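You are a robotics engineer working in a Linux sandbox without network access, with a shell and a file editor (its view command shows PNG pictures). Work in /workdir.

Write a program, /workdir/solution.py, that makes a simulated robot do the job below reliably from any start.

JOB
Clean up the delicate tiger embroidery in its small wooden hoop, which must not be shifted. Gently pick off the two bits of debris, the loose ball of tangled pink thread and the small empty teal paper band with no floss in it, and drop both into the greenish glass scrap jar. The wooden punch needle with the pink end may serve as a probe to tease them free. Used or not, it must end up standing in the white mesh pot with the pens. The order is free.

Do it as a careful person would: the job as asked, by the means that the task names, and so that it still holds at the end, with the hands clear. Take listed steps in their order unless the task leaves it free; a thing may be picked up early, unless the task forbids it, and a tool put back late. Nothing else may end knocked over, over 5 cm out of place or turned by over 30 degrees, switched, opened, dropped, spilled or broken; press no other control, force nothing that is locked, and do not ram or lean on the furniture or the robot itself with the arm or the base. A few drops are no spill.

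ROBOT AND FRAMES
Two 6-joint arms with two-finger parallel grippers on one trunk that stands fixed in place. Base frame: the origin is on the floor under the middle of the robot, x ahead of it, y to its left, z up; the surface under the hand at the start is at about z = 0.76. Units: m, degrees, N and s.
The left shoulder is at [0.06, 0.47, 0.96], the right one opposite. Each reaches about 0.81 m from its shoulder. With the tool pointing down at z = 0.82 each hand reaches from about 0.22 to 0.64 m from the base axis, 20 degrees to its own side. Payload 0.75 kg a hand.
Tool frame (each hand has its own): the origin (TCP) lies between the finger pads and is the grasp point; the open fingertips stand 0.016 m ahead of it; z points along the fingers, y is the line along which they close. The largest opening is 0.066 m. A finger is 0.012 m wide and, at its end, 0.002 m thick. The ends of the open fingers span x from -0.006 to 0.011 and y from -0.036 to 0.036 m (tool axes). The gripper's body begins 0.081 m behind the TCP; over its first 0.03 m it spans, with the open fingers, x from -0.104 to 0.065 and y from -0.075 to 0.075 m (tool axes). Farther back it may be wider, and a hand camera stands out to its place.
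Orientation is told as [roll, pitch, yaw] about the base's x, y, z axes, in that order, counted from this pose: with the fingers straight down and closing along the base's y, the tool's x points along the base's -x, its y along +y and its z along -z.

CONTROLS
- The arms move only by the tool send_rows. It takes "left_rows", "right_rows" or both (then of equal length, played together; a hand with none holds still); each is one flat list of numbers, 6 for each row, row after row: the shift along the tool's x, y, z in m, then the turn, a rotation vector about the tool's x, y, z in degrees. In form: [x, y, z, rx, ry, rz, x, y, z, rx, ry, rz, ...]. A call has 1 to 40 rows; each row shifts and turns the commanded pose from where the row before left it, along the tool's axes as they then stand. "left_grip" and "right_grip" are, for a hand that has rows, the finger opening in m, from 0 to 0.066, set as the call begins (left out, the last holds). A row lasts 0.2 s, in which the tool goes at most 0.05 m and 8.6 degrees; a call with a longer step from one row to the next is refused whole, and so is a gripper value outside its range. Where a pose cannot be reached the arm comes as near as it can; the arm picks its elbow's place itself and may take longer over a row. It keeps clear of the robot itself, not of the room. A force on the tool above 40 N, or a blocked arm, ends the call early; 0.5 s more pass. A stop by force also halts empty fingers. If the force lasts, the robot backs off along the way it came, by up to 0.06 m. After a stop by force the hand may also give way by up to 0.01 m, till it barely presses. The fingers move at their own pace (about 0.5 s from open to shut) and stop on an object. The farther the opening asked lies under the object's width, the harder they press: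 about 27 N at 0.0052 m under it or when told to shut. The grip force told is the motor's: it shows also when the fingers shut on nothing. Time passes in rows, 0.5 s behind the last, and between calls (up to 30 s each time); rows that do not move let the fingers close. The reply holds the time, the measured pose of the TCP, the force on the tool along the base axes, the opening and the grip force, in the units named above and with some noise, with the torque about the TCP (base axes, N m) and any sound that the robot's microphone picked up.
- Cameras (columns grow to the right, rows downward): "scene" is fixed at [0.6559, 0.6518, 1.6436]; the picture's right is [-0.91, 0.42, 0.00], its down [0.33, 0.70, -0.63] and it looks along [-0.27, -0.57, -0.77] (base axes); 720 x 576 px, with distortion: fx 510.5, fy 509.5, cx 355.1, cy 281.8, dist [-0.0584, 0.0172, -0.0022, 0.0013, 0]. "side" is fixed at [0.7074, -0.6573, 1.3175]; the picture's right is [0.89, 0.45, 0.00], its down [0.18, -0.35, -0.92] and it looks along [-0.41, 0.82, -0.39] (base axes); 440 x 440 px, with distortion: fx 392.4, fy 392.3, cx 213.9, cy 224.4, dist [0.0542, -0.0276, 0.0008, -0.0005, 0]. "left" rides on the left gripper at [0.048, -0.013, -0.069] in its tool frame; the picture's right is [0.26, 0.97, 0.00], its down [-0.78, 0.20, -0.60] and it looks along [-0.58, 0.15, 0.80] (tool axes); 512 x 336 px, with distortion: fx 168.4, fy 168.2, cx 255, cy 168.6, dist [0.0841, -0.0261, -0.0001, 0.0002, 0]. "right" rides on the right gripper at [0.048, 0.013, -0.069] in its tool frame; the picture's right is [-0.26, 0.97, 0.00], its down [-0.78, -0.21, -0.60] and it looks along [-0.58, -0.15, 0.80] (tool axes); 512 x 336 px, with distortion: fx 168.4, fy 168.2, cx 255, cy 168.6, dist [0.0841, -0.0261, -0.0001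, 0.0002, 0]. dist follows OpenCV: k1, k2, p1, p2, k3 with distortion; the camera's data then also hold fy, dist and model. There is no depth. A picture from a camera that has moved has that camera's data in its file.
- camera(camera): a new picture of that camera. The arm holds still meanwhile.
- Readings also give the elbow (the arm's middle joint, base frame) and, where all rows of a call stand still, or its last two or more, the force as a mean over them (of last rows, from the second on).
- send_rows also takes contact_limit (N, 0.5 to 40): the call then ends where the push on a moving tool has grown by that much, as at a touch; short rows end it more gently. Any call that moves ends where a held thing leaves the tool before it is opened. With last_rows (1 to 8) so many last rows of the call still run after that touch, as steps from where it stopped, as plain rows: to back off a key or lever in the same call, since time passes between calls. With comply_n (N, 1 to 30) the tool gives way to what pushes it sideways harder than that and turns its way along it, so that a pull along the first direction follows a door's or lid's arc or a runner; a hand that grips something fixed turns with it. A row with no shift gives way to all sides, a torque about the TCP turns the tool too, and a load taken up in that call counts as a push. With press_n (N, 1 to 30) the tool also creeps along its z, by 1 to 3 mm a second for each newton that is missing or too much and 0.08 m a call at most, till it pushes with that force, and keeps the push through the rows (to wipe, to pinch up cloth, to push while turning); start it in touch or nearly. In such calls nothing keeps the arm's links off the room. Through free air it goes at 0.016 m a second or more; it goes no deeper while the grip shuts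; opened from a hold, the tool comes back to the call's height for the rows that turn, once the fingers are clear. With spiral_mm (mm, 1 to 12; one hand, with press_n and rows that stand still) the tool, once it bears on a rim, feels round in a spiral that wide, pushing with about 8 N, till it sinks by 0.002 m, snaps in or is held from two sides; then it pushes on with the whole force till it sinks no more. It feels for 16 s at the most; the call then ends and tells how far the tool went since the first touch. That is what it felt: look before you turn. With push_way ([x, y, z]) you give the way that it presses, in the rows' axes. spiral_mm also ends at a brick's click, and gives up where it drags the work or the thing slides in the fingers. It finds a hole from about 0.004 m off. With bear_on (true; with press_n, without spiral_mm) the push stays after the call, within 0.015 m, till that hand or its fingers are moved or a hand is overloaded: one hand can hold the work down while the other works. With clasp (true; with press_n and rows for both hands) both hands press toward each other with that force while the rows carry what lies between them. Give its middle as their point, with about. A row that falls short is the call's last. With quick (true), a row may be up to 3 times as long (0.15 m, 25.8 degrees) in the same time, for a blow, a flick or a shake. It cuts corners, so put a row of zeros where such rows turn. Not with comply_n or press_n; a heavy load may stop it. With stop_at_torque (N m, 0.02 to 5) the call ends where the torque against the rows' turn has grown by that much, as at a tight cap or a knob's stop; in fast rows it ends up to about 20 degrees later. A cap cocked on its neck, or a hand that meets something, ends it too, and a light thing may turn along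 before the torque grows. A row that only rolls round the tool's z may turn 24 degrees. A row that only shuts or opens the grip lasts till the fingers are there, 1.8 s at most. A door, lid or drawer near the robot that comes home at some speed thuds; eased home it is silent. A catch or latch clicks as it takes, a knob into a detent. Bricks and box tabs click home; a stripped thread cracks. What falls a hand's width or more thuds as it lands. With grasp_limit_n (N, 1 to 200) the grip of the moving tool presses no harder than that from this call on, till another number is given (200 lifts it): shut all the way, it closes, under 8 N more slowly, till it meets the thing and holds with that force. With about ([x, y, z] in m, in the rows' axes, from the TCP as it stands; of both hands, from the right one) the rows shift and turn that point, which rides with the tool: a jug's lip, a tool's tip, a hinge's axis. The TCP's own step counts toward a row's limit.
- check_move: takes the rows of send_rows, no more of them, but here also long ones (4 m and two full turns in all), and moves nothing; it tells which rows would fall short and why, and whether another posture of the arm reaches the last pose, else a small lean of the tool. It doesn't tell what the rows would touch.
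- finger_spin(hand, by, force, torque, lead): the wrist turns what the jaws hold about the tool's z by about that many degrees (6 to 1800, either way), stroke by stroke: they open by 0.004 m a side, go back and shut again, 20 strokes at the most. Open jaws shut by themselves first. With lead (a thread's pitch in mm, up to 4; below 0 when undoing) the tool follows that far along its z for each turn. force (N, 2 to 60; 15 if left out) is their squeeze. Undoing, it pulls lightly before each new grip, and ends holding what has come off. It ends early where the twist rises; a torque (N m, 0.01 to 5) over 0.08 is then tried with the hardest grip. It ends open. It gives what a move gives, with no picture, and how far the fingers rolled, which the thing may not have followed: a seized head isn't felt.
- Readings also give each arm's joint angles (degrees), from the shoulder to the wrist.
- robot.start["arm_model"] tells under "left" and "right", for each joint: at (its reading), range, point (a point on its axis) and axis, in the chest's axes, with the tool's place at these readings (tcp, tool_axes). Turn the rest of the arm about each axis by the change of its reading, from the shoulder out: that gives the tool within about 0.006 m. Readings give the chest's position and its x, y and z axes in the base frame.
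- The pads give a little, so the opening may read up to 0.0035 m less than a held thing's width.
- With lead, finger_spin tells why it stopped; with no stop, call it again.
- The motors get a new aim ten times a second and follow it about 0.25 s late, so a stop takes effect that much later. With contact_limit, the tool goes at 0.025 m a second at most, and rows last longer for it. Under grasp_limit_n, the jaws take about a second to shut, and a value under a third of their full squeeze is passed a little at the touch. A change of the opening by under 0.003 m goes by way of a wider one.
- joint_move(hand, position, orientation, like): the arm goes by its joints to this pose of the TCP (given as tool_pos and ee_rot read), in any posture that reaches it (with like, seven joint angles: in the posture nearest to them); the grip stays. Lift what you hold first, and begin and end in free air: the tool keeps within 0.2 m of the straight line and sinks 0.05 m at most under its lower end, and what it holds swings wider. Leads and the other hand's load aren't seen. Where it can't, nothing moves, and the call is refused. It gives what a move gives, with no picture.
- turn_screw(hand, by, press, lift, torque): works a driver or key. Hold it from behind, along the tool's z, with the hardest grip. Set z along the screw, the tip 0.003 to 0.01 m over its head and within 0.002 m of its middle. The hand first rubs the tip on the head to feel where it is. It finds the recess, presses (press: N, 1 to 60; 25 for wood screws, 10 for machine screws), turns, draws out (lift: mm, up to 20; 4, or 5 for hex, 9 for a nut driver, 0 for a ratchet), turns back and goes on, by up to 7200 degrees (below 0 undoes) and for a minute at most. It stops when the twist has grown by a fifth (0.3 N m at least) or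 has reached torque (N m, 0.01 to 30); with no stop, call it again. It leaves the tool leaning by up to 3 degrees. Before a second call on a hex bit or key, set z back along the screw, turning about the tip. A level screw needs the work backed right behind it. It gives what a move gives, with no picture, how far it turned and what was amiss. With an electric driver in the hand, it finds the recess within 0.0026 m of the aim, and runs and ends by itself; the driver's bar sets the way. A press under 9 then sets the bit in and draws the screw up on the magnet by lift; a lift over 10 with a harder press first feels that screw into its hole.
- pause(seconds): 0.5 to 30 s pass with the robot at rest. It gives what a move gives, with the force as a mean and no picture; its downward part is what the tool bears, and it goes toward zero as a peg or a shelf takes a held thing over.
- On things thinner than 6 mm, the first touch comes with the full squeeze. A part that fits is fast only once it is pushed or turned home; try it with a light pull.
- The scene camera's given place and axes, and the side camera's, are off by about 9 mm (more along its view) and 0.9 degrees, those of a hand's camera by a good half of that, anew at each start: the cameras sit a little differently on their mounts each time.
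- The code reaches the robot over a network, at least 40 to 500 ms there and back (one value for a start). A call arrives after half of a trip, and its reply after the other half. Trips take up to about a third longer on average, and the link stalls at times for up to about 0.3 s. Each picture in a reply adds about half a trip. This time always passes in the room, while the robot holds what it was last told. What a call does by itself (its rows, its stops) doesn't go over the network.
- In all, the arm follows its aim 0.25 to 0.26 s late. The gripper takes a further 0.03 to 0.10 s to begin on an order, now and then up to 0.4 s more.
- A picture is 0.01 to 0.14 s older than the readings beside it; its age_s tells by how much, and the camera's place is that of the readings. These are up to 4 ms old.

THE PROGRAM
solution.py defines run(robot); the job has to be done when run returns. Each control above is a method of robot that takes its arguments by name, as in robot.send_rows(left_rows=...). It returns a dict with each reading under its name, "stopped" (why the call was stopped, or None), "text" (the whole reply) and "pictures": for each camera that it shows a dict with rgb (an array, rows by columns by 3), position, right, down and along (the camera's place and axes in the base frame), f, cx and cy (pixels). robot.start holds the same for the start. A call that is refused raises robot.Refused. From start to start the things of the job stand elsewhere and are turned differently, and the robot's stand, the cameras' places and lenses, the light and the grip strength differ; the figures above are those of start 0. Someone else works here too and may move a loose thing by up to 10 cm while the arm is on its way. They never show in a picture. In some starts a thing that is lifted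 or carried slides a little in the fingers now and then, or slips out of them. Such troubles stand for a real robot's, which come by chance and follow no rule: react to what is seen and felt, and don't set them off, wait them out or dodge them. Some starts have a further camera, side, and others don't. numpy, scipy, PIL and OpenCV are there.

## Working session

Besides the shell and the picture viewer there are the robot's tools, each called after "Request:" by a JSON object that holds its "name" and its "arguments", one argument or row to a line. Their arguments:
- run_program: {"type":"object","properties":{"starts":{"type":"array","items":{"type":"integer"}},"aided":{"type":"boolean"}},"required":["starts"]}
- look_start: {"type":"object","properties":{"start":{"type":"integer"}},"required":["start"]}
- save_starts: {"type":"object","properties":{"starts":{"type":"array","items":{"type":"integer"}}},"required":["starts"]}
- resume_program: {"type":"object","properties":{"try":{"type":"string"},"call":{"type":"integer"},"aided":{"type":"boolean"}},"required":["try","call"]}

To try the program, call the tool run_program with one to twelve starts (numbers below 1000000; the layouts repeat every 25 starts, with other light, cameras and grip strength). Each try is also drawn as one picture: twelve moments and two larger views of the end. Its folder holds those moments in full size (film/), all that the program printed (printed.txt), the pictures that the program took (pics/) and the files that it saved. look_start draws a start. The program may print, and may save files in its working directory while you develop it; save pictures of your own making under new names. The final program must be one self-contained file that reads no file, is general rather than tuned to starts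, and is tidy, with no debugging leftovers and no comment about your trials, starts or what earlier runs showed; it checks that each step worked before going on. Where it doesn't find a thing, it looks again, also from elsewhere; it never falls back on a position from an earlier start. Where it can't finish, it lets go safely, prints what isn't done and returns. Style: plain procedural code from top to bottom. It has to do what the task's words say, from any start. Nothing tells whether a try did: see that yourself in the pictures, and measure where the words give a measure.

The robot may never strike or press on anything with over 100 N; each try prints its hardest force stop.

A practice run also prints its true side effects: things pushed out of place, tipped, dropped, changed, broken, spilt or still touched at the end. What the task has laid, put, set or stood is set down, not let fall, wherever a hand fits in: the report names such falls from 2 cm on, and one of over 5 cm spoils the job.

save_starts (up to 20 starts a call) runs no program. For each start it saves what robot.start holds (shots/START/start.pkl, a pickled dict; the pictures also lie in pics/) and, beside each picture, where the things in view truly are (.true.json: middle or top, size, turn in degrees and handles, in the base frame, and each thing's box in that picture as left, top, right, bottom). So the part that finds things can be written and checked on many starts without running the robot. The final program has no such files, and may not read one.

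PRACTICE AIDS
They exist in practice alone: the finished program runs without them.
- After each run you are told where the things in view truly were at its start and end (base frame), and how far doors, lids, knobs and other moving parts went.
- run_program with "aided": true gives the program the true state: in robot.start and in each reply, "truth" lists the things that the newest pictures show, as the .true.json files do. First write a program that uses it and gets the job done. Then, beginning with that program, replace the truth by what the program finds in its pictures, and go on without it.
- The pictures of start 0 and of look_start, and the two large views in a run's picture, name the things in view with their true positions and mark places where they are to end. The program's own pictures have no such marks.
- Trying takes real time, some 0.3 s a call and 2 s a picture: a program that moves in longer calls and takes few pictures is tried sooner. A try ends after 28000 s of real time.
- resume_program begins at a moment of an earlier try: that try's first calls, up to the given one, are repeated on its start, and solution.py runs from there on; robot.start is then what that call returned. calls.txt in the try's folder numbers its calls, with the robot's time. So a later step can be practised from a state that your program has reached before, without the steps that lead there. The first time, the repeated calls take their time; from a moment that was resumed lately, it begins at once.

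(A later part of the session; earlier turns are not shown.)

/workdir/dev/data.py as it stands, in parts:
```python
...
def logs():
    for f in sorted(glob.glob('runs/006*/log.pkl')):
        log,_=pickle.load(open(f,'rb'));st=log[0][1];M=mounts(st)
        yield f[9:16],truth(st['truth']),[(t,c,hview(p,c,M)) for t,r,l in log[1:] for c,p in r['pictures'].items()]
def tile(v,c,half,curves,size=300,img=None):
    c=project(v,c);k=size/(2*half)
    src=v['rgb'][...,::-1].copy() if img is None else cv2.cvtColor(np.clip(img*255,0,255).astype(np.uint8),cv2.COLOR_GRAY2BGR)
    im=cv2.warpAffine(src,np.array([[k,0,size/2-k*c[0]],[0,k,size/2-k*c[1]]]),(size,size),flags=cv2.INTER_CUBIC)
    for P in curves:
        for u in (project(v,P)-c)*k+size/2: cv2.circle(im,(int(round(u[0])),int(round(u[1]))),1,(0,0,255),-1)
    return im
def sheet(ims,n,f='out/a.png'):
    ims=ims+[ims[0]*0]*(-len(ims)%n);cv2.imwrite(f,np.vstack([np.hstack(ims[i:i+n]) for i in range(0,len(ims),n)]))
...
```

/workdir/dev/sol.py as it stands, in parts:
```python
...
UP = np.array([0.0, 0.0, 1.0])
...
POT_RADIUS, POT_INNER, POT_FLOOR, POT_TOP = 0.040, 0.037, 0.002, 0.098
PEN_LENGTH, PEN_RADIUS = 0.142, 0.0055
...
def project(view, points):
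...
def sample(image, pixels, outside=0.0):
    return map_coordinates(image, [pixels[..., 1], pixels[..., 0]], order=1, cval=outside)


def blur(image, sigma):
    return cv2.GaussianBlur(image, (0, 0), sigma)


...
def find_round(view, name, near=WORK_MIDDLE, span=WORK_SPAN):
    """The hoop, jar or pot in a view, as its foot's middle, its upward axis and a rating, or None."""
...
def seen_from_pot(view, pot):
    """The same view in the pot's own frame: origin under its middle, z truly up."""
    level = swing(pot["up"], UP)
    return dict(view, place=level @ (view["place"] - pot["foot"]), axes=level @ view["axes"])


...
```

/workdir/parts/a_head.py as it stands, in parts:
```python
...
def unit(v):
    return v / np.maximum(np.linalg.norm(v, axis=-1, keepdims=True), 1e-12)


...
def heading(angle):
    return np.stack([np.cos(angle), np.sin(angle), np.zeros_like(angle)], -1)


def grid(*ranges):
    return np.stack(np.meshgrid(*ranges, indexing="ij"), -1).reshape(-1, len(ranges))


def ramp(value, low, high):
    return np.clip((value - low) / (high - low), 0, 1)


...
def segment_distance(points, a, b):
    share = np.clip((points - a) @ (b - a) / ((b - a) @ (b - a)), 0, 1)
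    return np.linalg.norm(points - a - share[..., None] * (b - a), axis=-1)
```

```bash
cd /workdir && cat parts/c_find.py dev/collect1.py dev/data.py dev/t4.py dev/build.sh
```

```text
def find_debris(view, name, near, span, normal=UP):
    """Blobs of this debris's colour and size on the plane through near, largest first."""
    colour, height, (least, most), _ = DEBRIS[name]
    step = max(0.0005, span / 250)
    redrawn, cells = top_view(view, view[colour], near + height * normal, span, step, normal)
    mask = (blur(redrawn, 0.0015 / step) > 0.45).astype(np.uint8)
    blobs = []
    for contour in cv2.findContours(mask, cv2.RETR_EXTERNAL, cv2.CHAIN_APPROX_SIMPLE)[0]:
        area = cv2.contourArea(contour) * step ** 2
        corners = cv2.boxPoints(cv2.minAreaRect(contour))[:, ::-1] @ np.stack(
            [cells[1, 0] - cells[0, 0], cells[0, 1] - cells[0, 0]]) + cells[0, 0]
        short, long = sorted((corners[1] - corners[0], corners[2] - corners[1]), key=np.linalg.norm)
        if least < area < most and np.linalg.norm(long) < 0.042:
            blobs.append({"foot": corners.mean(0) - height * normal, "way": unit(long), "area": area,
                          "size": np.linalg.norm([long, short], axis=1)})
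    return sorted(blobs, key=lambda blob: -blob["area"])


def needle_match(view, ends, ways):
    """How well each pose (pink end, direction to the tip) matches a wooden handle in the view."""
    def seen(colour, at, aside=0.0):
        points = ends[:, None] + np.asarray(at)[:, None] * ways[:, None] + aside * across[:, None]
        return sample(view[colour], project(view, points))

    across, at = unit(np.cross(ways, ends - view["place"])), np.linspace(0.03, 0.095, 7)
    body = (seen("brown", at, 0.003) + seen("brown", at, -0.003)) / 2
    flanks = (seen("brown", at, 0.014) + seen("brown", at, -0.014)) / 2
    return (body - flanks).mean(1) - 0.2 * seen("brown", [0.112])[:, 0] + 0.2 * seen("pink", [0.008, 0.019]).mean(1)


def fit_needle(views, end, way, spread):
    """Refine the needle's pose on its outline. The rating is the share of the outline seen in each view."""
    first = unit(np.cross(way, UP if abs(way[2]) < 0.9 else [1.0, 0.0, 0.0]))
    at = np.r_[np.linspace(0.006, 0.020, 6), np.linspace(0.028, 0.085, 16), np.linspace(0.091, 0.101, 6)]
    radius = np.interp(at, NEEDLE_AT, NEEDLE_RADIUS)
    slope = (np.interp(at + 1e-4, NEEDLE_AT, NEEDLE_RADIUS) - radius) / 1e-4
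    arc = np.linspace(-0.8, 0.8, 7)[:, None]

    def pose(values):
        return end + values[:3], unit(way + values[3] * first + values[4] * np.cross(way, first))

    def shape(values):
        start, along = pose(values)
        curves = []
        for view in views:
            across = unit(np.cross(along, start - view["place"]))
            facing = np.cross(along, across)
            points = [start + at[:, None] * along + side * radius[:, None] * across for side in (1, -1)]
            tangents = [-side * along - slope[:, None] * across for side in (1, -1)]
            for place, size in ((0.0232, 0.009), (0.104, 0.002)):
                points.append(start + place * along + size * (np.cos(arc) * facing + np.sin(arc) * across))
                tangents.append(np.cos(arc) * across - np.sin(arc) * facing)
            curves.append((view, view["green"], 0, np.concatenate(points), np.concatenate(tangents)))
        return curves

    values, seen = fit_outline(shape, np.zeros(5), spread, (4, 3, 2), 0.015)
    start, along = pose(values)
    return {"end": start, "way": along, "rating": seen}


def find_lying_needle(view, near=WORK_MIDDLE, span=WORK_SPAN):
    """The needle lying on the table, or None."""
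    redrawn, cells = top_view(view, view["pink"], np.r_[near[:2], TABLE_Z + 0.0095], span, 0.002)
    heat = blur(redrawn, 2.5)
    spots = [cells[cell] for cell in peaks(heat * (heat > 0.3), 30, 7)]
    if not spots:
        return None
    ways = np.tile(heading(np.radians(np.arange(0, 360, 3.0))), (len(spots), 1))
    ends = np.repeat(spots, 120, axis=0) - 0.013 * ways
    match = needle_match(view, ends, ways)
    if match.max() < 0.6:
        return None
    needle = fit_needle([view], ends[match.argmax()], ways[match.argmax()],
                        np.r_[0.02, 0.02, 0.2 * view["slack"], 0.2, view["slack"]])
    needle["match"] = match.max()
    return needle if needle["rating"][0] > 0.5 else None


def seen_from_pot(view, pot):
    """The same view in the pot's own frame: origin under its middle, z truly up."""
    level = swing(pot["up"], UP)
    return dict(view, place=level @ (view["place"] - pot["foot"]), axes=level @ view["axes"])


def find_pens(views):
    """The pens that lean in the pot, each as its two ends in the pot's frame."""
    angles = np.radians(grid(np.arange(0, 360, 4.0), np.arange(0, 360, 4.0)))
    feet = (POT_INNER - PEN_RADIUS) * heading(angles[:, 0]) + 0.006 * UP
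    ways = unit((POT_INNER - PEN_RADIUS) * heading(angles[:, 1]) + POT_TOP * UP - feet)
    points = feet[:, None] + np.linspace(0.01, 0.12, 14)[:, None] * ways[:, None]
    match = 0
    for view in views:
        across = unit(np.cross(ways, feet - view["place"]))[:, None]
        left, inner_left, inner_right, right = (sample(view["light"], project(view, points + aside * across))
                                                for aside in (-0.009, -0.002, 0.002, 0.009))
        match = match + np.clip((left + right - inner_left - inner_right) / 2, -0.1, 0.35).mean(1) / len(views)
    pens = []
    while len(pens) < 2 and match.max() > 0.1:
        best = match.argmax()
        pens.append((feet[best], feet[best] + PEN_LENGTH * ways[best]))
        match[(segment_distance(points, *pens[-1]) < 0.012).mean(1) > 0.4] = 0
    return pens


import numpy as np, pickle, time
from scipy.spatial.transform import Rotation as Rot
np.set_printoptions(suppress=True,linewidth=200)
R0=np.diag([-1.,1,-1])
def rot(e): return Rot.from_euler('xyz',e,degrees=True).as_matrix()@R0
def unit(v): return v/np.linalg.norm(v)
SH={'left':np.array([.06,.47,.96]),'right':np.array([.06,-.47,.96])}
L1,L2,L3=.3059,.3,.2
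LINK=np.array([[0,0,-1],[0,1,0],[1,0,0.]])
def ik(h,p,R):
    w=p-L3*R[:,2]-SH[h];d=min(np.linalg.norm(w),L1+L2-1e-4)
    az=np.arctan2(w[1],w[0]);el=np.arctan2(w[2],np.hypot(*w[:2]))
    up=el+np.arccos((L1**2+d*d-L2**2)/(2*L1*d));bend=np.pi-np.arccos((L1**2+L2**2-d*d)/(2*L1*L2))
    F=Rot.from_euler('ZY',[az,bend-up]).as_matrix()
    return np.degrees(np.r_[az,up,bend,Rot.from_matrix(F.T@R@LINK).as_euler('XYX')])
def fk(h,q):
    q=np.radians(q);U=Rot.from_euler('ZY',[q[0],-q[1]]).as_matrix();F=Rot.from_euler('ZY',[q[0],q[2]-q[1]]).as_matrix()
    R=F@Rot.from_euler('XYX',q[3:]).as_matrix()@LINK.T
    return SH[h]+L1*U[:,0]+L2*F[:,0]+L3*R[:,2],R
def look_pose(h,t,az,el,dist):
    s=1 if h=='right' else -1
    cam=np.array([.048,.013*s,-.069]);g=unit(np.array([.015,0,.016])-cam)
    az,el=np.radians([az,el]);d=-np.array([np.cos(el)*np.cos(az),np.cos(el)*np.sin(az),np.sin(el)])
    y=np.array([np.sin(az),-np.cos(az),0])
    R=Rot.align_vectors([d,y],[g,[0,1,0]],weights=[100,1])[0].as_matrix()
    return t-dist*d-R@cam,R
def run(robot):
    st=robot.start;log=[];fr=[];last=[st]
    cmd={h:[np.array(st[h+'_tool_pos']),rot(st[h+'_ee_rot'])] for h in('left','right')}
    T={}
    for t in st['truth']:
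        if t['name']!='thread tangle' or t['centre'][2]>.776: T[t['name']]=np.array(t['centre'])
    def go(h,p,R,grip=None):
        p=np.array(p,float);p0,Ra=cmd[h];qa,qb=ik(h,p0,Ra),ik(h,p,R)
        n=int(max(2,np.ceil(np.linalg.norm(p-p0)/.025),np.ceil(abs(qb-qa).max()/5)))
        rows=[];pc,Rc=p0,Ra
        for s in np.linspace(0,1,n+1)[1:]:
            pn=p0+s*(p-p0);Rn=fk(h,qa+s*(qb-qa))[1]
            rows.append(list(Rc.T@(pn-pc))+list(Rot.from_matrix(Rc.T@Rn).as_rotvec(degrees=True)));pc,Rc=pn,Rn
        for i in range(0,n,40):
            kw={h+'_rows':[float(x) for x in np.ravel(rows[i:i+40])]}
            if grip is not None: kw[h+'_grip']=grip
            q0=ik(h,np.array(last[0][h+'_tool_pos']),rot(last[0][h+'_ee_rot']))
            r=robot.send_rows(**kw);last[0]=r
        cmd[h]=[p,R];qm=ik(h,np.array(r[h+'_tool_pos']),rot(r[h+'_ee_rot']))
        fr.append((h,qb,qm,q0,ik(h,p-(p-p0)/n,fk(h,qb-(qb-qa)/n)[1]),r[h+'_joint angles']))
        if r['stopped'] or np.linalg.norm(r[h+'_tool_pos']-p)>.035: print(h,qb.round(),qm.round(),r['stopped'])
    def snap(c,tag): log.append((tag,robot.camera(camera=c),last[0]))
    log.append(('start',st,st))
    H=T['tiger embroidery hoop'];J=T['scrap jar'];N=T['punch needle'];P=T['pen pot']
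    go('left',[.45,.4,1.05],rot([0,-15,0]))
    for z in(.95,.85,.82):
        go('left',[H[0]-.015,H[1],z],rot([0,-15,0]));snap('left','hoop')
    go('left',[H[0]-.015,H[1],.97],rot([0,-15,0]),.028)
    go('left',[J[0]+.03,J[1],.97],rot([0,0,0]));snap('left','jar')
    go('left',[J[0],J[1],.915],rot([0,0,0]));snap('left','jar')
    go('left',[J[0],J[1],.885],rot([0,0,0]));snap('left','jar')
    go('left',[J[0],J[1],1.0],rot([0,0,0]),.066)
    go('right',*look_pose('right',P+[0,0,.05],-120,55,.26));snap('right','pot')
    go('right',*look_pose('right',P+[0,0,.05],-90,45,.24));snap('right','pot')
    go('right',*look_pose('right',P+[0,0,.05],-45,45,.24));snap('right','pot')
    go('right',[.3,-.45,1.05],rot([0,0,0]))
    Rn=rot([15,0,180])
    go('left',[N[0]+.0,N[1]+.05,.99],Rn);snap('left','needle')
    go('left',[N[0]+.03,N[1]+.03,.91],Rn);snap('left','needle');snap('scene','needle')
    if 'side' in st['pictures']: snap('side','needle')
    go('left',[N[0]+.0,N[1]+.05,1.02],Rn)
    go('left',*look_pose('left',P+[0,0,.05],90,45,.26));snap('left','pot')
    rng=np.random.default_rng(int(st['left_tool_pos'][0]*1e4))
    go('left',[.4,.45,1.0],rot([0,0,0]))
    for h,s in(('left',1),('right',-1)):
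        for i in range(14):
            a=rng.uniform(-.5,.2)*s;rr=rng.uniform(.3,.58)
            go(h,SH[h]+[rr*np.cos(a),rr*np.sin(a),rng.uniform(.0,.08)],rot([rng.uniform(-20,20),rng.uniform(-45,-5),rng.uniform(-40,40)]))
    pickle.dump((log,fr),open('log.pkl','wb'))
import sys; sys.path.insert(0,'dev')
import pickle,json,glob,numpy as np,cv2,time
np.set_printoptions(suppress=True,linewidth=200,precision=4)
from sol import *
DOWN=np.diag([-1.,1,-1])
def rot(e): return Rotation.from_euler('xyz',e,degrees=True).as_matrix()@DOWN
def truth(th):
    T={}
    for t in th:
        if t['name']!='thread tangle' or t['centre'][2]>.776: T[t['name']]=np.array(t['centre'])
    N={'hoop':'tiger embroidery hoop','jar':'scrap jar','pot':'pen pot','needle':'punch needle','band':'empty skein band','tangle':'thread tangle'}
    T={k:T[v] for k,v in N.items()};T['hoop']=T['hoop']-[.004,0,0];return T
def mounts(st):
    M={}
    for h in HANDS:
        v=make_view(st['pictures'][h]);R=rot(st[h+'_ee_rot']);p=np.array(st[h+'_tool_pos'])
        v['place'],v['axes']=R.T@(v['place']-p),R.T@v['axes'];M[h]=((v['place'],v['axes']),find_mount(v,st[h+'_grip_width']))
    return M
def hview(p,h,M):
    v=make_view(p)
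    if h in M:
        (gp,gR),(tp,tR)=M[h];R=v['axes']@gR.T;t=v['place']-R@gp;v['place'],v['axes']=t+R@tp,R@tR;v['slack']=.07;v['tool']=(t,R)
    v['rgb']=p['rgb'];return v
def shots(n=range(40)):
    for s in n:
        st=pickle.load(open(f'shots/{s}/start.pkl','rb'))
        yield s,st,truth(sum([json.load(open(f'shots/{s}/pics/000_{c}.true.json'))['things'] for c in st['pictures']],[]))
def logs():
    for f in sorted(glob.glob('runs/006*/log.pkl')):
        log,_=pickle.load(open(f,'rb'));st=log[0][1];M=mounts(st)
        yield f[9:16],truth(st['truth']),[(t,c,hview(p,c,M)) for t,r,l in log[1:] for c,p in r['pictures'].items()]
def tile(v,c,half,curves,size=300,img=None):
    c=project(v,c);k=size/(2*half)
    src=v['rgb'][...,::-1].copy() if img is None else cv2.cvtColor(np.clip(img*255,0,255).astype(np.uint8),cv2.COLOR_GRAY2BGR)
    im=cv2.warpAffine(src,np.array([[k,0,size/2-k*c[0]],[0,k,size/2-k*c[1]]]),(size,size),flags=cv2.INTER_CUBIC)
    for P in curves:
        for u in (project(v,P)-c)*k+size/2: cv2.circle(im,(int(round(u[0])),int(round(u[1]))),1,(0,0,255),-1)
    return im
def sheet(ims,n,f='out/a.png'):
    ims=ims+[ims[0]*0]*(-len(ims)%n);cv2.imwrite(f,np.vstack([np.hstack(ims[i:i+n]) for i in range(0,len(ims),n)]))
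def rings_of(r,name):
    vals=np.r_[r['foot'],Rotation.from_matrix(swing(UP,r['up'])).as_rotvec()[:2]]
    return [ring(vals,*c[:2])[0][::3] for c in ROUND[name][3]]
from data import *
t0=time.time()
L=list(logs());ims=[]
for s,T,V in L:
    print(s,end=' ')
    for t,c,v in V:
        if t=='hoop':
            r=find_round(v,'hoop',T['hoop'],.08)
            for n in DEBRIS:
                DEBRIS[n]=DEBRIS[n][:2]+((5e-5,9e-4),0)
                for b in find_debris(v,n,r['foot']+.012*r['up'],.055,r['up']): print(n[0],((b['foot']-r['foot'])[:2]*1e3).round(1),int(b['area']*1e6),end=' ')
            print('|',end='')
    print()
    for t,c,v in V:
        if t=='needle':
            r=find_lying_needle(v)
            print('   ',c,r and (((r['end']-T['needle']-[.064,0,0])*1e3).round(1),np.degrees(r['way'][1:]).round(1),r['rating'].round(2),r['match'].round(2)),end='')
    print()
    PV=[];
    for t,c,v in V:
        if t=='pot' or c=='scene':
            r=find_round(v,'pot',T['pot'],.08);PV.append(seen_from_pot(v,r));print(c[0],np.degrees(r['up'][:2]).round(1),(r['foot'][2]*1e3).round(),r['rating'].round(2),end='')
    print()
    for sub in (PV[:1],[PV[2],PV[3]]):
        pens=find_pens(sub);print('    pens',[(np.array(p)[:,:2]*1e3).round().ravel().tolist() for p in sorted(pens,key=lambda p:p[1][1])])
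R=[]
for s,st,T in shots():
    r=find_lying_needle(hview(st['pictures']['scene'],'scene',{}))
    R.append([s,-1,0,0] if r is None else [s,np.linalg.norm(r['end']-T['needle']-[.064,0,0]),r['rating'][0],r['match']])
R=np.array(R);print(R[R[:,1]<0,0],R[:,1].max(),np.sort(R[:,2])[:6],np.sort(R[:,3])[:6],time.time()-t0)
cd /workdir; cat parts/[a-y]_*.py > dev/sol.py
```

View /workdir/start0/pics/000_scene.png

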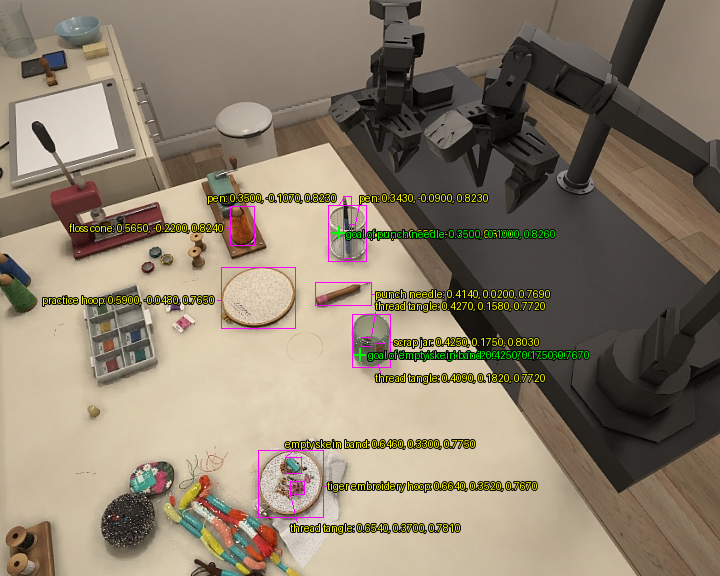

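```bash
cd /workdir && cat > dev/t5.py <<'EOF'
from data import *
L=list(logs());ims=[]
for s,T,V in L[:3]:
    for t,c,v in V:
        if t=='needle' and c=='left':
            d=np.linalg.norm(v['place']-T['needle'])
            ims.append(tile(v,T['needle'],0.085*168/d,[],size=480))
sheet(ims,3)
EOF
python3 dev/t5.py; python3 -c "
import json
d=json.load(open('shots/0/pics/000_scene.true.json'))
for t in d['things']: print(t)
"
```

```text
{'name': 'thread tangle', 'centre': [0.654, 0.37, 0.781], 'size': [0.026, 0.026, 0.017], 'yaw': 67.0, 'tilt': 170, 'foot_top_z': [0.77, 0.793], 'box': [290, 481, 304, 494]}
{'name': 'scrap jar', 'centre': [0.425, 0.175, 0.803], 'size': [0.074, 0.072, 0.086], 'yaw': 156.0, 'tilt': 0, 'foot_top_z': [0.76, 0.846], 'box': [352, 314, 390, 367]}
{'name': 'empty skein band', 'centre': [0.646, 0.33, 0.775], 'size': [0.029, 0.02, 0.006], 'yaw': -90.0, 'tilt': 0, 'foot_top_z': [0.771, 0.778], 'box': [285, 457, 301, 473]}
{'name': 'punch needle', 'centre': [0.414, 0.02, 0.769], 'size': [0.019, 0.019, 0.128], 'yaw': -90.0, 'tilt': 89, 'foot_top_z': [0.757, 0.78], 'handles': [[0.425, 0.02, 0.769]], 'box': [315, 282, 371, 305]}
{'name': 'pen pot', 'centre': [0.35, -0.1, 0.809], 'size': [0.08, 0.08, 0.098], 'yaw': -90.0, 'tilt': 0, 'foot_top_z': [0.76, 0.858], 'box': [328, 205, 366, 261]}
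{'name': 'tiger embroidery hoop', 'centre': [0.664, 0.352, 0.767], 'size': [0.108, 0.116, 0.013], 'yaw': -90.0, 'tilt': 0, 'foot_top_z': [0.76, 0.773], 'box': [258, 450, 323, 517]}
{'name': 'pen', 'centre': [0.343, -0.09, 0.823], 'size': [0.142, 0.012, 0.01], 'yaw': 71.0, 'tilt': 111, 'foot_top_z': [0.76, 0.886], 'box': [349, 224, 355, 238]}
{'name': 'pen', 'centre': [0.35, -0.107, 0.823], 'size': [0.142, 0.012, 0.01], 'yaw': -109.0, 'tilt': 123, 'foot_top_z': [0.761, 0.885], 'box': [343, 196, 351, 258]}
{'name': 'thread tangle', 'centre': [0.427, 0.158, 0.772], 'size': [0.026, 0.026, 0.017], 'yaw': 156.0, 'tilt': 0, 'foot_top_z': [0.764, 0.781], 'box': [361, 337, 371, 346]}
{'name': 'thread tangle', 'centre': [0.409, 0.182, 0.772], 'size': [0.026, 0.026, 0.017], 'yaw': 156.0, 'tilt': 0, 'foot_top_z': [0.764, 0.781], 'box': [375, 343, 385, 354]}
{'name': 'floss cone', 'centre': [0.565, -0.22, 0.824], 'size': [0.048, 0.047, 0.096], 'yaw': -90.0, 'tilt': 0, 'foot_top_z': [0.776, 0.872], 'box': [230, 206, 254, 245]}
{'name': 'practice hoop', 'centre': [0.59, -0.048, 0.765], 'size': [0.158, 0.169, 0.011], 'yaw': -70.0, 'tilt': 0, 'foot_top_z': [0.76, 0.771], 'box': [221, 267, 295, 328]}
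```

View /workdir/out/a.png

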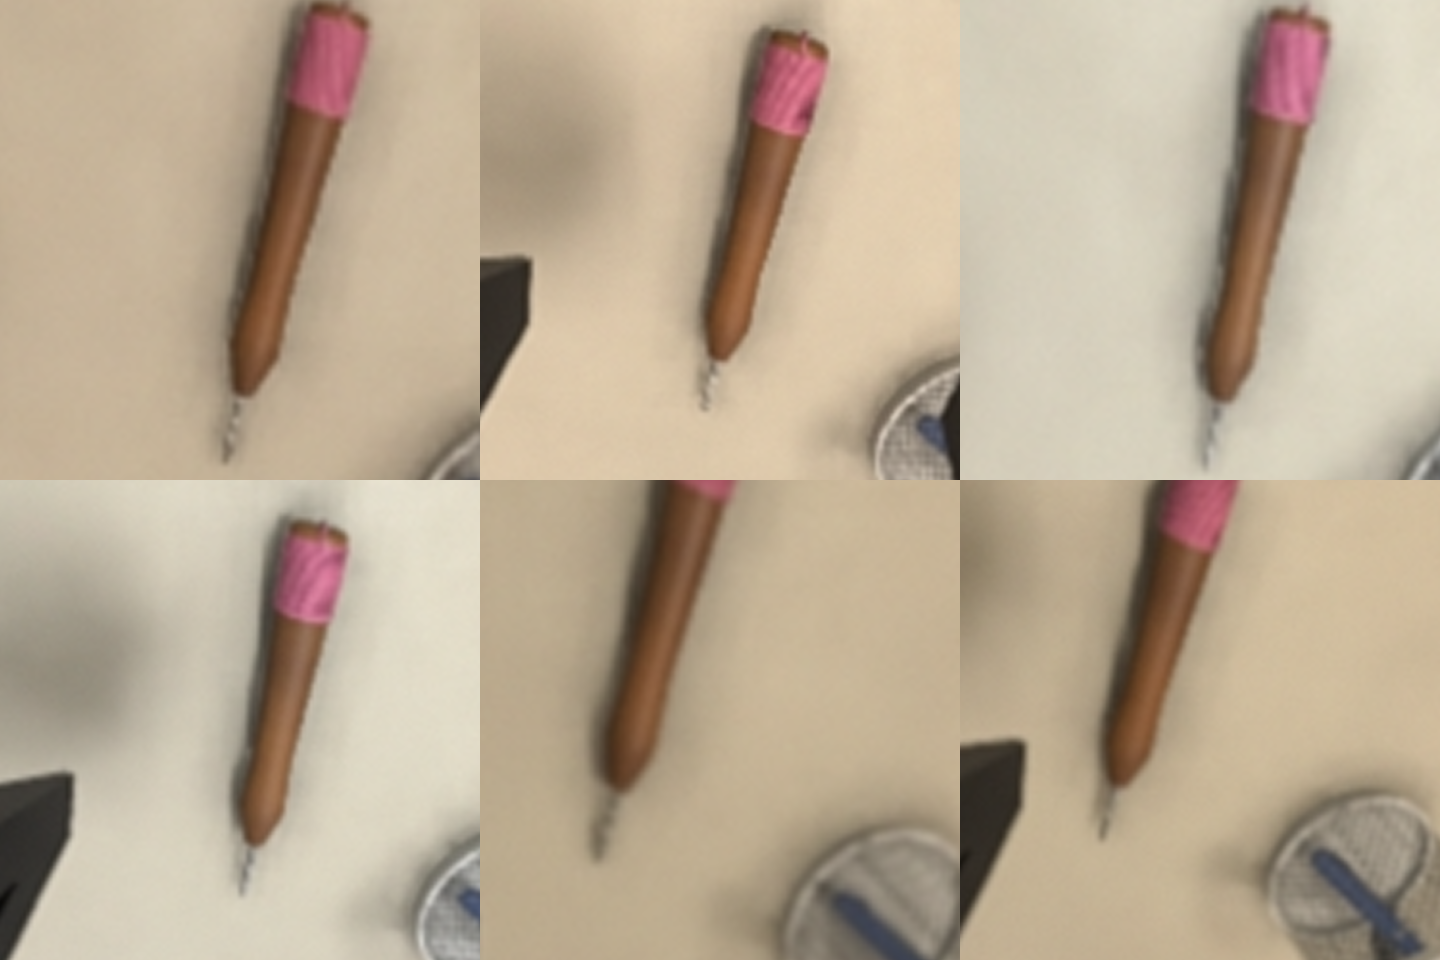

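```bash
cd /workdir && cat > dev/t5.py <<'EOF'
from data import *
L=list(logs());ims=[]
for s,T,V in L[:4]:
    for t,c,v in V:
        if t=='pot' or c=='scene':
            r=find_round(v,'pot',T['pot'],.08)
            d=np.linalg.norm(v['place']-T['pot'])
            ims.append(tile(v,r['foot']+.07*r['up'],0.095*v['focal'][0]/d,[],size=300))
sheet(ims,5)
EOF
python3 dev/t5.py
```

```text
(no output)
```

View /workdir/out/a.png

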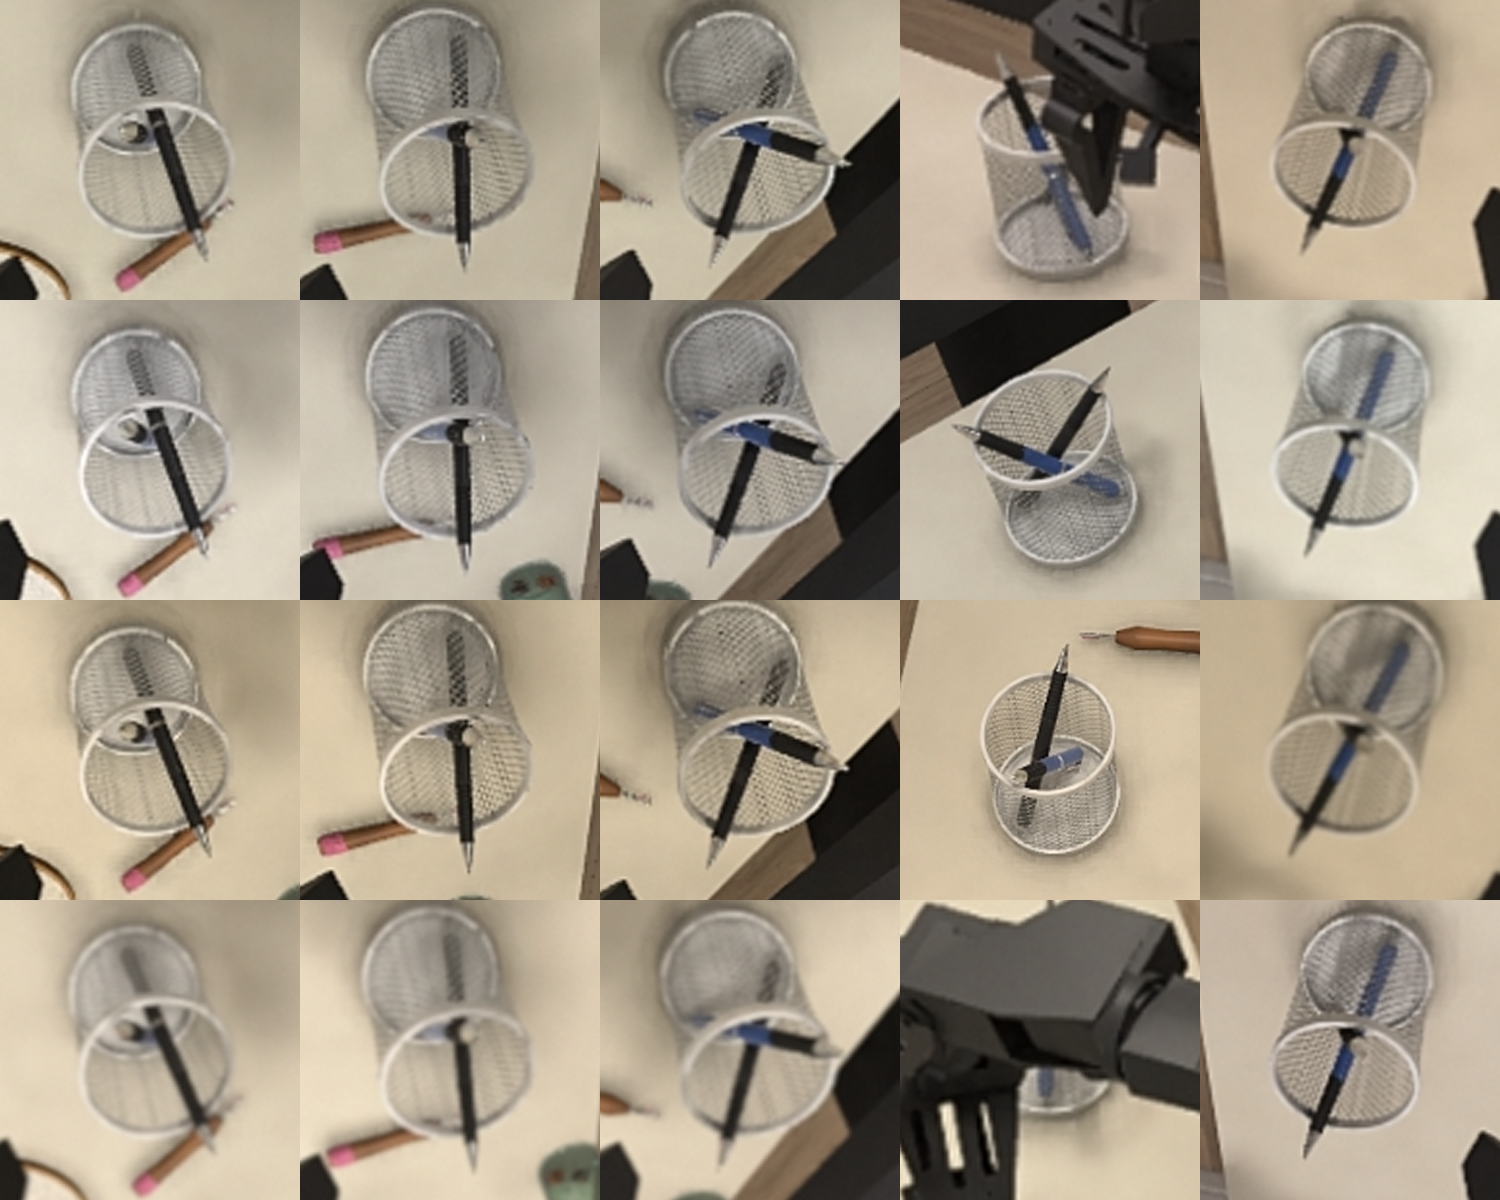

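```bash
cd /workdir && cat > dev/t6.py <<'EOF'
from data import *
def find_pens(views):
    angles = np.radians(grid(np.arange(0, 360, 4.0), np.arange(110, 251, 4.0)))
    feet = (POT_INNER - PEN_RADIUS) * heading(angles[:, 0]) + 0.006 * UP
    ways = unit((POT_INNER - PEN_RADIUS) * heading(angles.sum(1)) + POT_TOP * UP - feet)
    points = feet[:, None] + np.linspace(0.01, 0.125, 16)[:, None] * ways[:, None]
    match = np.min([sample(ramp(blur(view["light"], 1.0), 0.75, 0.15), project(view, points)) for view in views], axis=0).mean(1)
    pens = []
    while len(pens) < 2 and match.max() > 0.2:
        best = match.argmax()
        pens.append((feet[best], feet[best] + PEN_LENGTH * ways[best]));print(match[best].round(2),end=' ')
        match[(segment_distance(points, *pens[-1]) < 0.016).mean(1) > 0.5] = 0
    return pens
L=list(logs());ims=[]
for s,T,V in L:
    PV=[]
    for t,c,v in V:
        if t=='pot':
            r=find_round(v,'pot',T['pot'],.08);PV.append(seen_from_pot(v,r))
    for sub in ([PV[0],PV[2]],[PV[1],PV[2]],PV[:3],PV):
        pens=find_pens(sub);print(s,'    pens',[(np.array(p)[:,:2]*1e3).round().ravel().tolist() for p in sorted(pens,key=lambda p:p[1][1])])
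    pens=find_pens([PV[0],PV[2]])
    for v in PV: ims.append(tile(v,.07*UP,0.095*168/np.linalg.norm(v['place']),[np.linspace(*p,20) for p in pens],size=250))
sheet(ims,8)
EOF
python3 dev/t6.py
```

```text
0.57 0.42 start10     pens [[12.0, 29.0, -27.0, -41.0], [-18.0, -26.0, 8.0, 48.0]]
0.57 0.56 start10     pens [[-10.0, 30.0, -3.0, -49.0], [-18.0, -26.0, 8.0, 48.0]]
0.53 0.31 start10     pens [[-8.0, 31.0, -9.0, -48.0], [-18.0, -26.0, 8.0, 48.0]]
0.33 0.26 start10     pens [[8.0, 31.0, -16.0, -46.0], [-3.0, -31.0, -2.0, 49.0]]
0.57 0.42 0.58 0.4 start13     pens [[-3.0, 31.0, -23.0, -43.0], [-19.0, -25.0, 8.0, 48.0]]
0.69 0.58 start13     pens [[-14.0, 28.0, -2.0, -49.0], [-19.0, -25.0, 8.0, 48.0]]
0.56 0.34 start13     pens [[-5.0, 31.0, -10.0, -48.0], [-19.0, -25.0, 8.0, 48.0]]
0.29 0.28 start13     pens [[8.0, 31.0, -13.0, -47.0], [-1.0, -31.0, -2.0, 49.0]]
0.58 0.4 0.59 0.41 start17     pens [[18.0, 26.0, -24.0, -43.0], [-18.0, -26.0, 8.0, 48.0]]
0.58 0.56 start17     pens [[-8.0, 31.0, -3.0, -49.0], [-18.0, -26.0, 8.0, 48.0]]
0.54 0.32 start17     pens [[-5.0, 31.0, -10.0, -48.0], [-18.0, -26.0, 8.0, 48.0]]
0.4 0.24 start17     pens [[8.0, 31.0, -16.0, -46.0], [-10.0, -30.0, 3.0, 49.0]]
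0.59 0.41 0.56 0.36 start19     pens [[10.0, 30.0, -14.0, -47.0], [-18.0, -26.0, 5.0, 48.0]]
0.6 0.54 start19     pens [[-14.0, 28.0, 1.0, -49.0], [-18.0, -26.0, 5.0, 48.0]]
0.52 0.31 start19     pens [[-8.0, 31.0, -3.0, -49.0], [-18.0, -26.0, 5.0, 48.0]]
0.35 0.29 start19     pens [[3.0, 31.0, -9.0, -48.0], [-8.0, -31.0, -1.0, 49.0]]
0.56 0.36 0.55 0.38 start3/     pens [[-3.0, 31.0, -21.0, -44.0], [-18.0, -26.0, 8.0, 48.0]]
0.61 0.54 start3/     pens [[-12.0, 29.0, -2.0, -49.0], [-19.0, -25.0, 8.0, 48.0]]
0.52 0.31 start3/     pens [[-8.0, 31.0, -9.0, -48.0], [-19.0, -25.0, 8.0, 48.0]]
0.34 0.24 start3/     pens [[8.0, 31.0, -16.0, -46.0], [-10.0, -30.0, 3.0, 49.0]]
0.55 0.38 0.55 0.37 start4/     pens [[-5.0, 31.0, -20.0, -44.0], [-18.0, -26.0, 5.0, 48.0]]
0.63 0.56 start4/     pens [[-16.0, 27.0, 2.0, -49.0], [-16.0, -27.0, 5.0, 48.0]]
0.53 0.33 start4/     pens [[-10.0, 30.0, -6.0, -48.0], [-16.0, -27.0, 5.0, 48.0]]
0.3 0.25 start4/     pens [[8.0, 31.0, -13.0, -47.0], [-5.0, -31.0, -1.0, 49.0]]
0.55 0.37 
```

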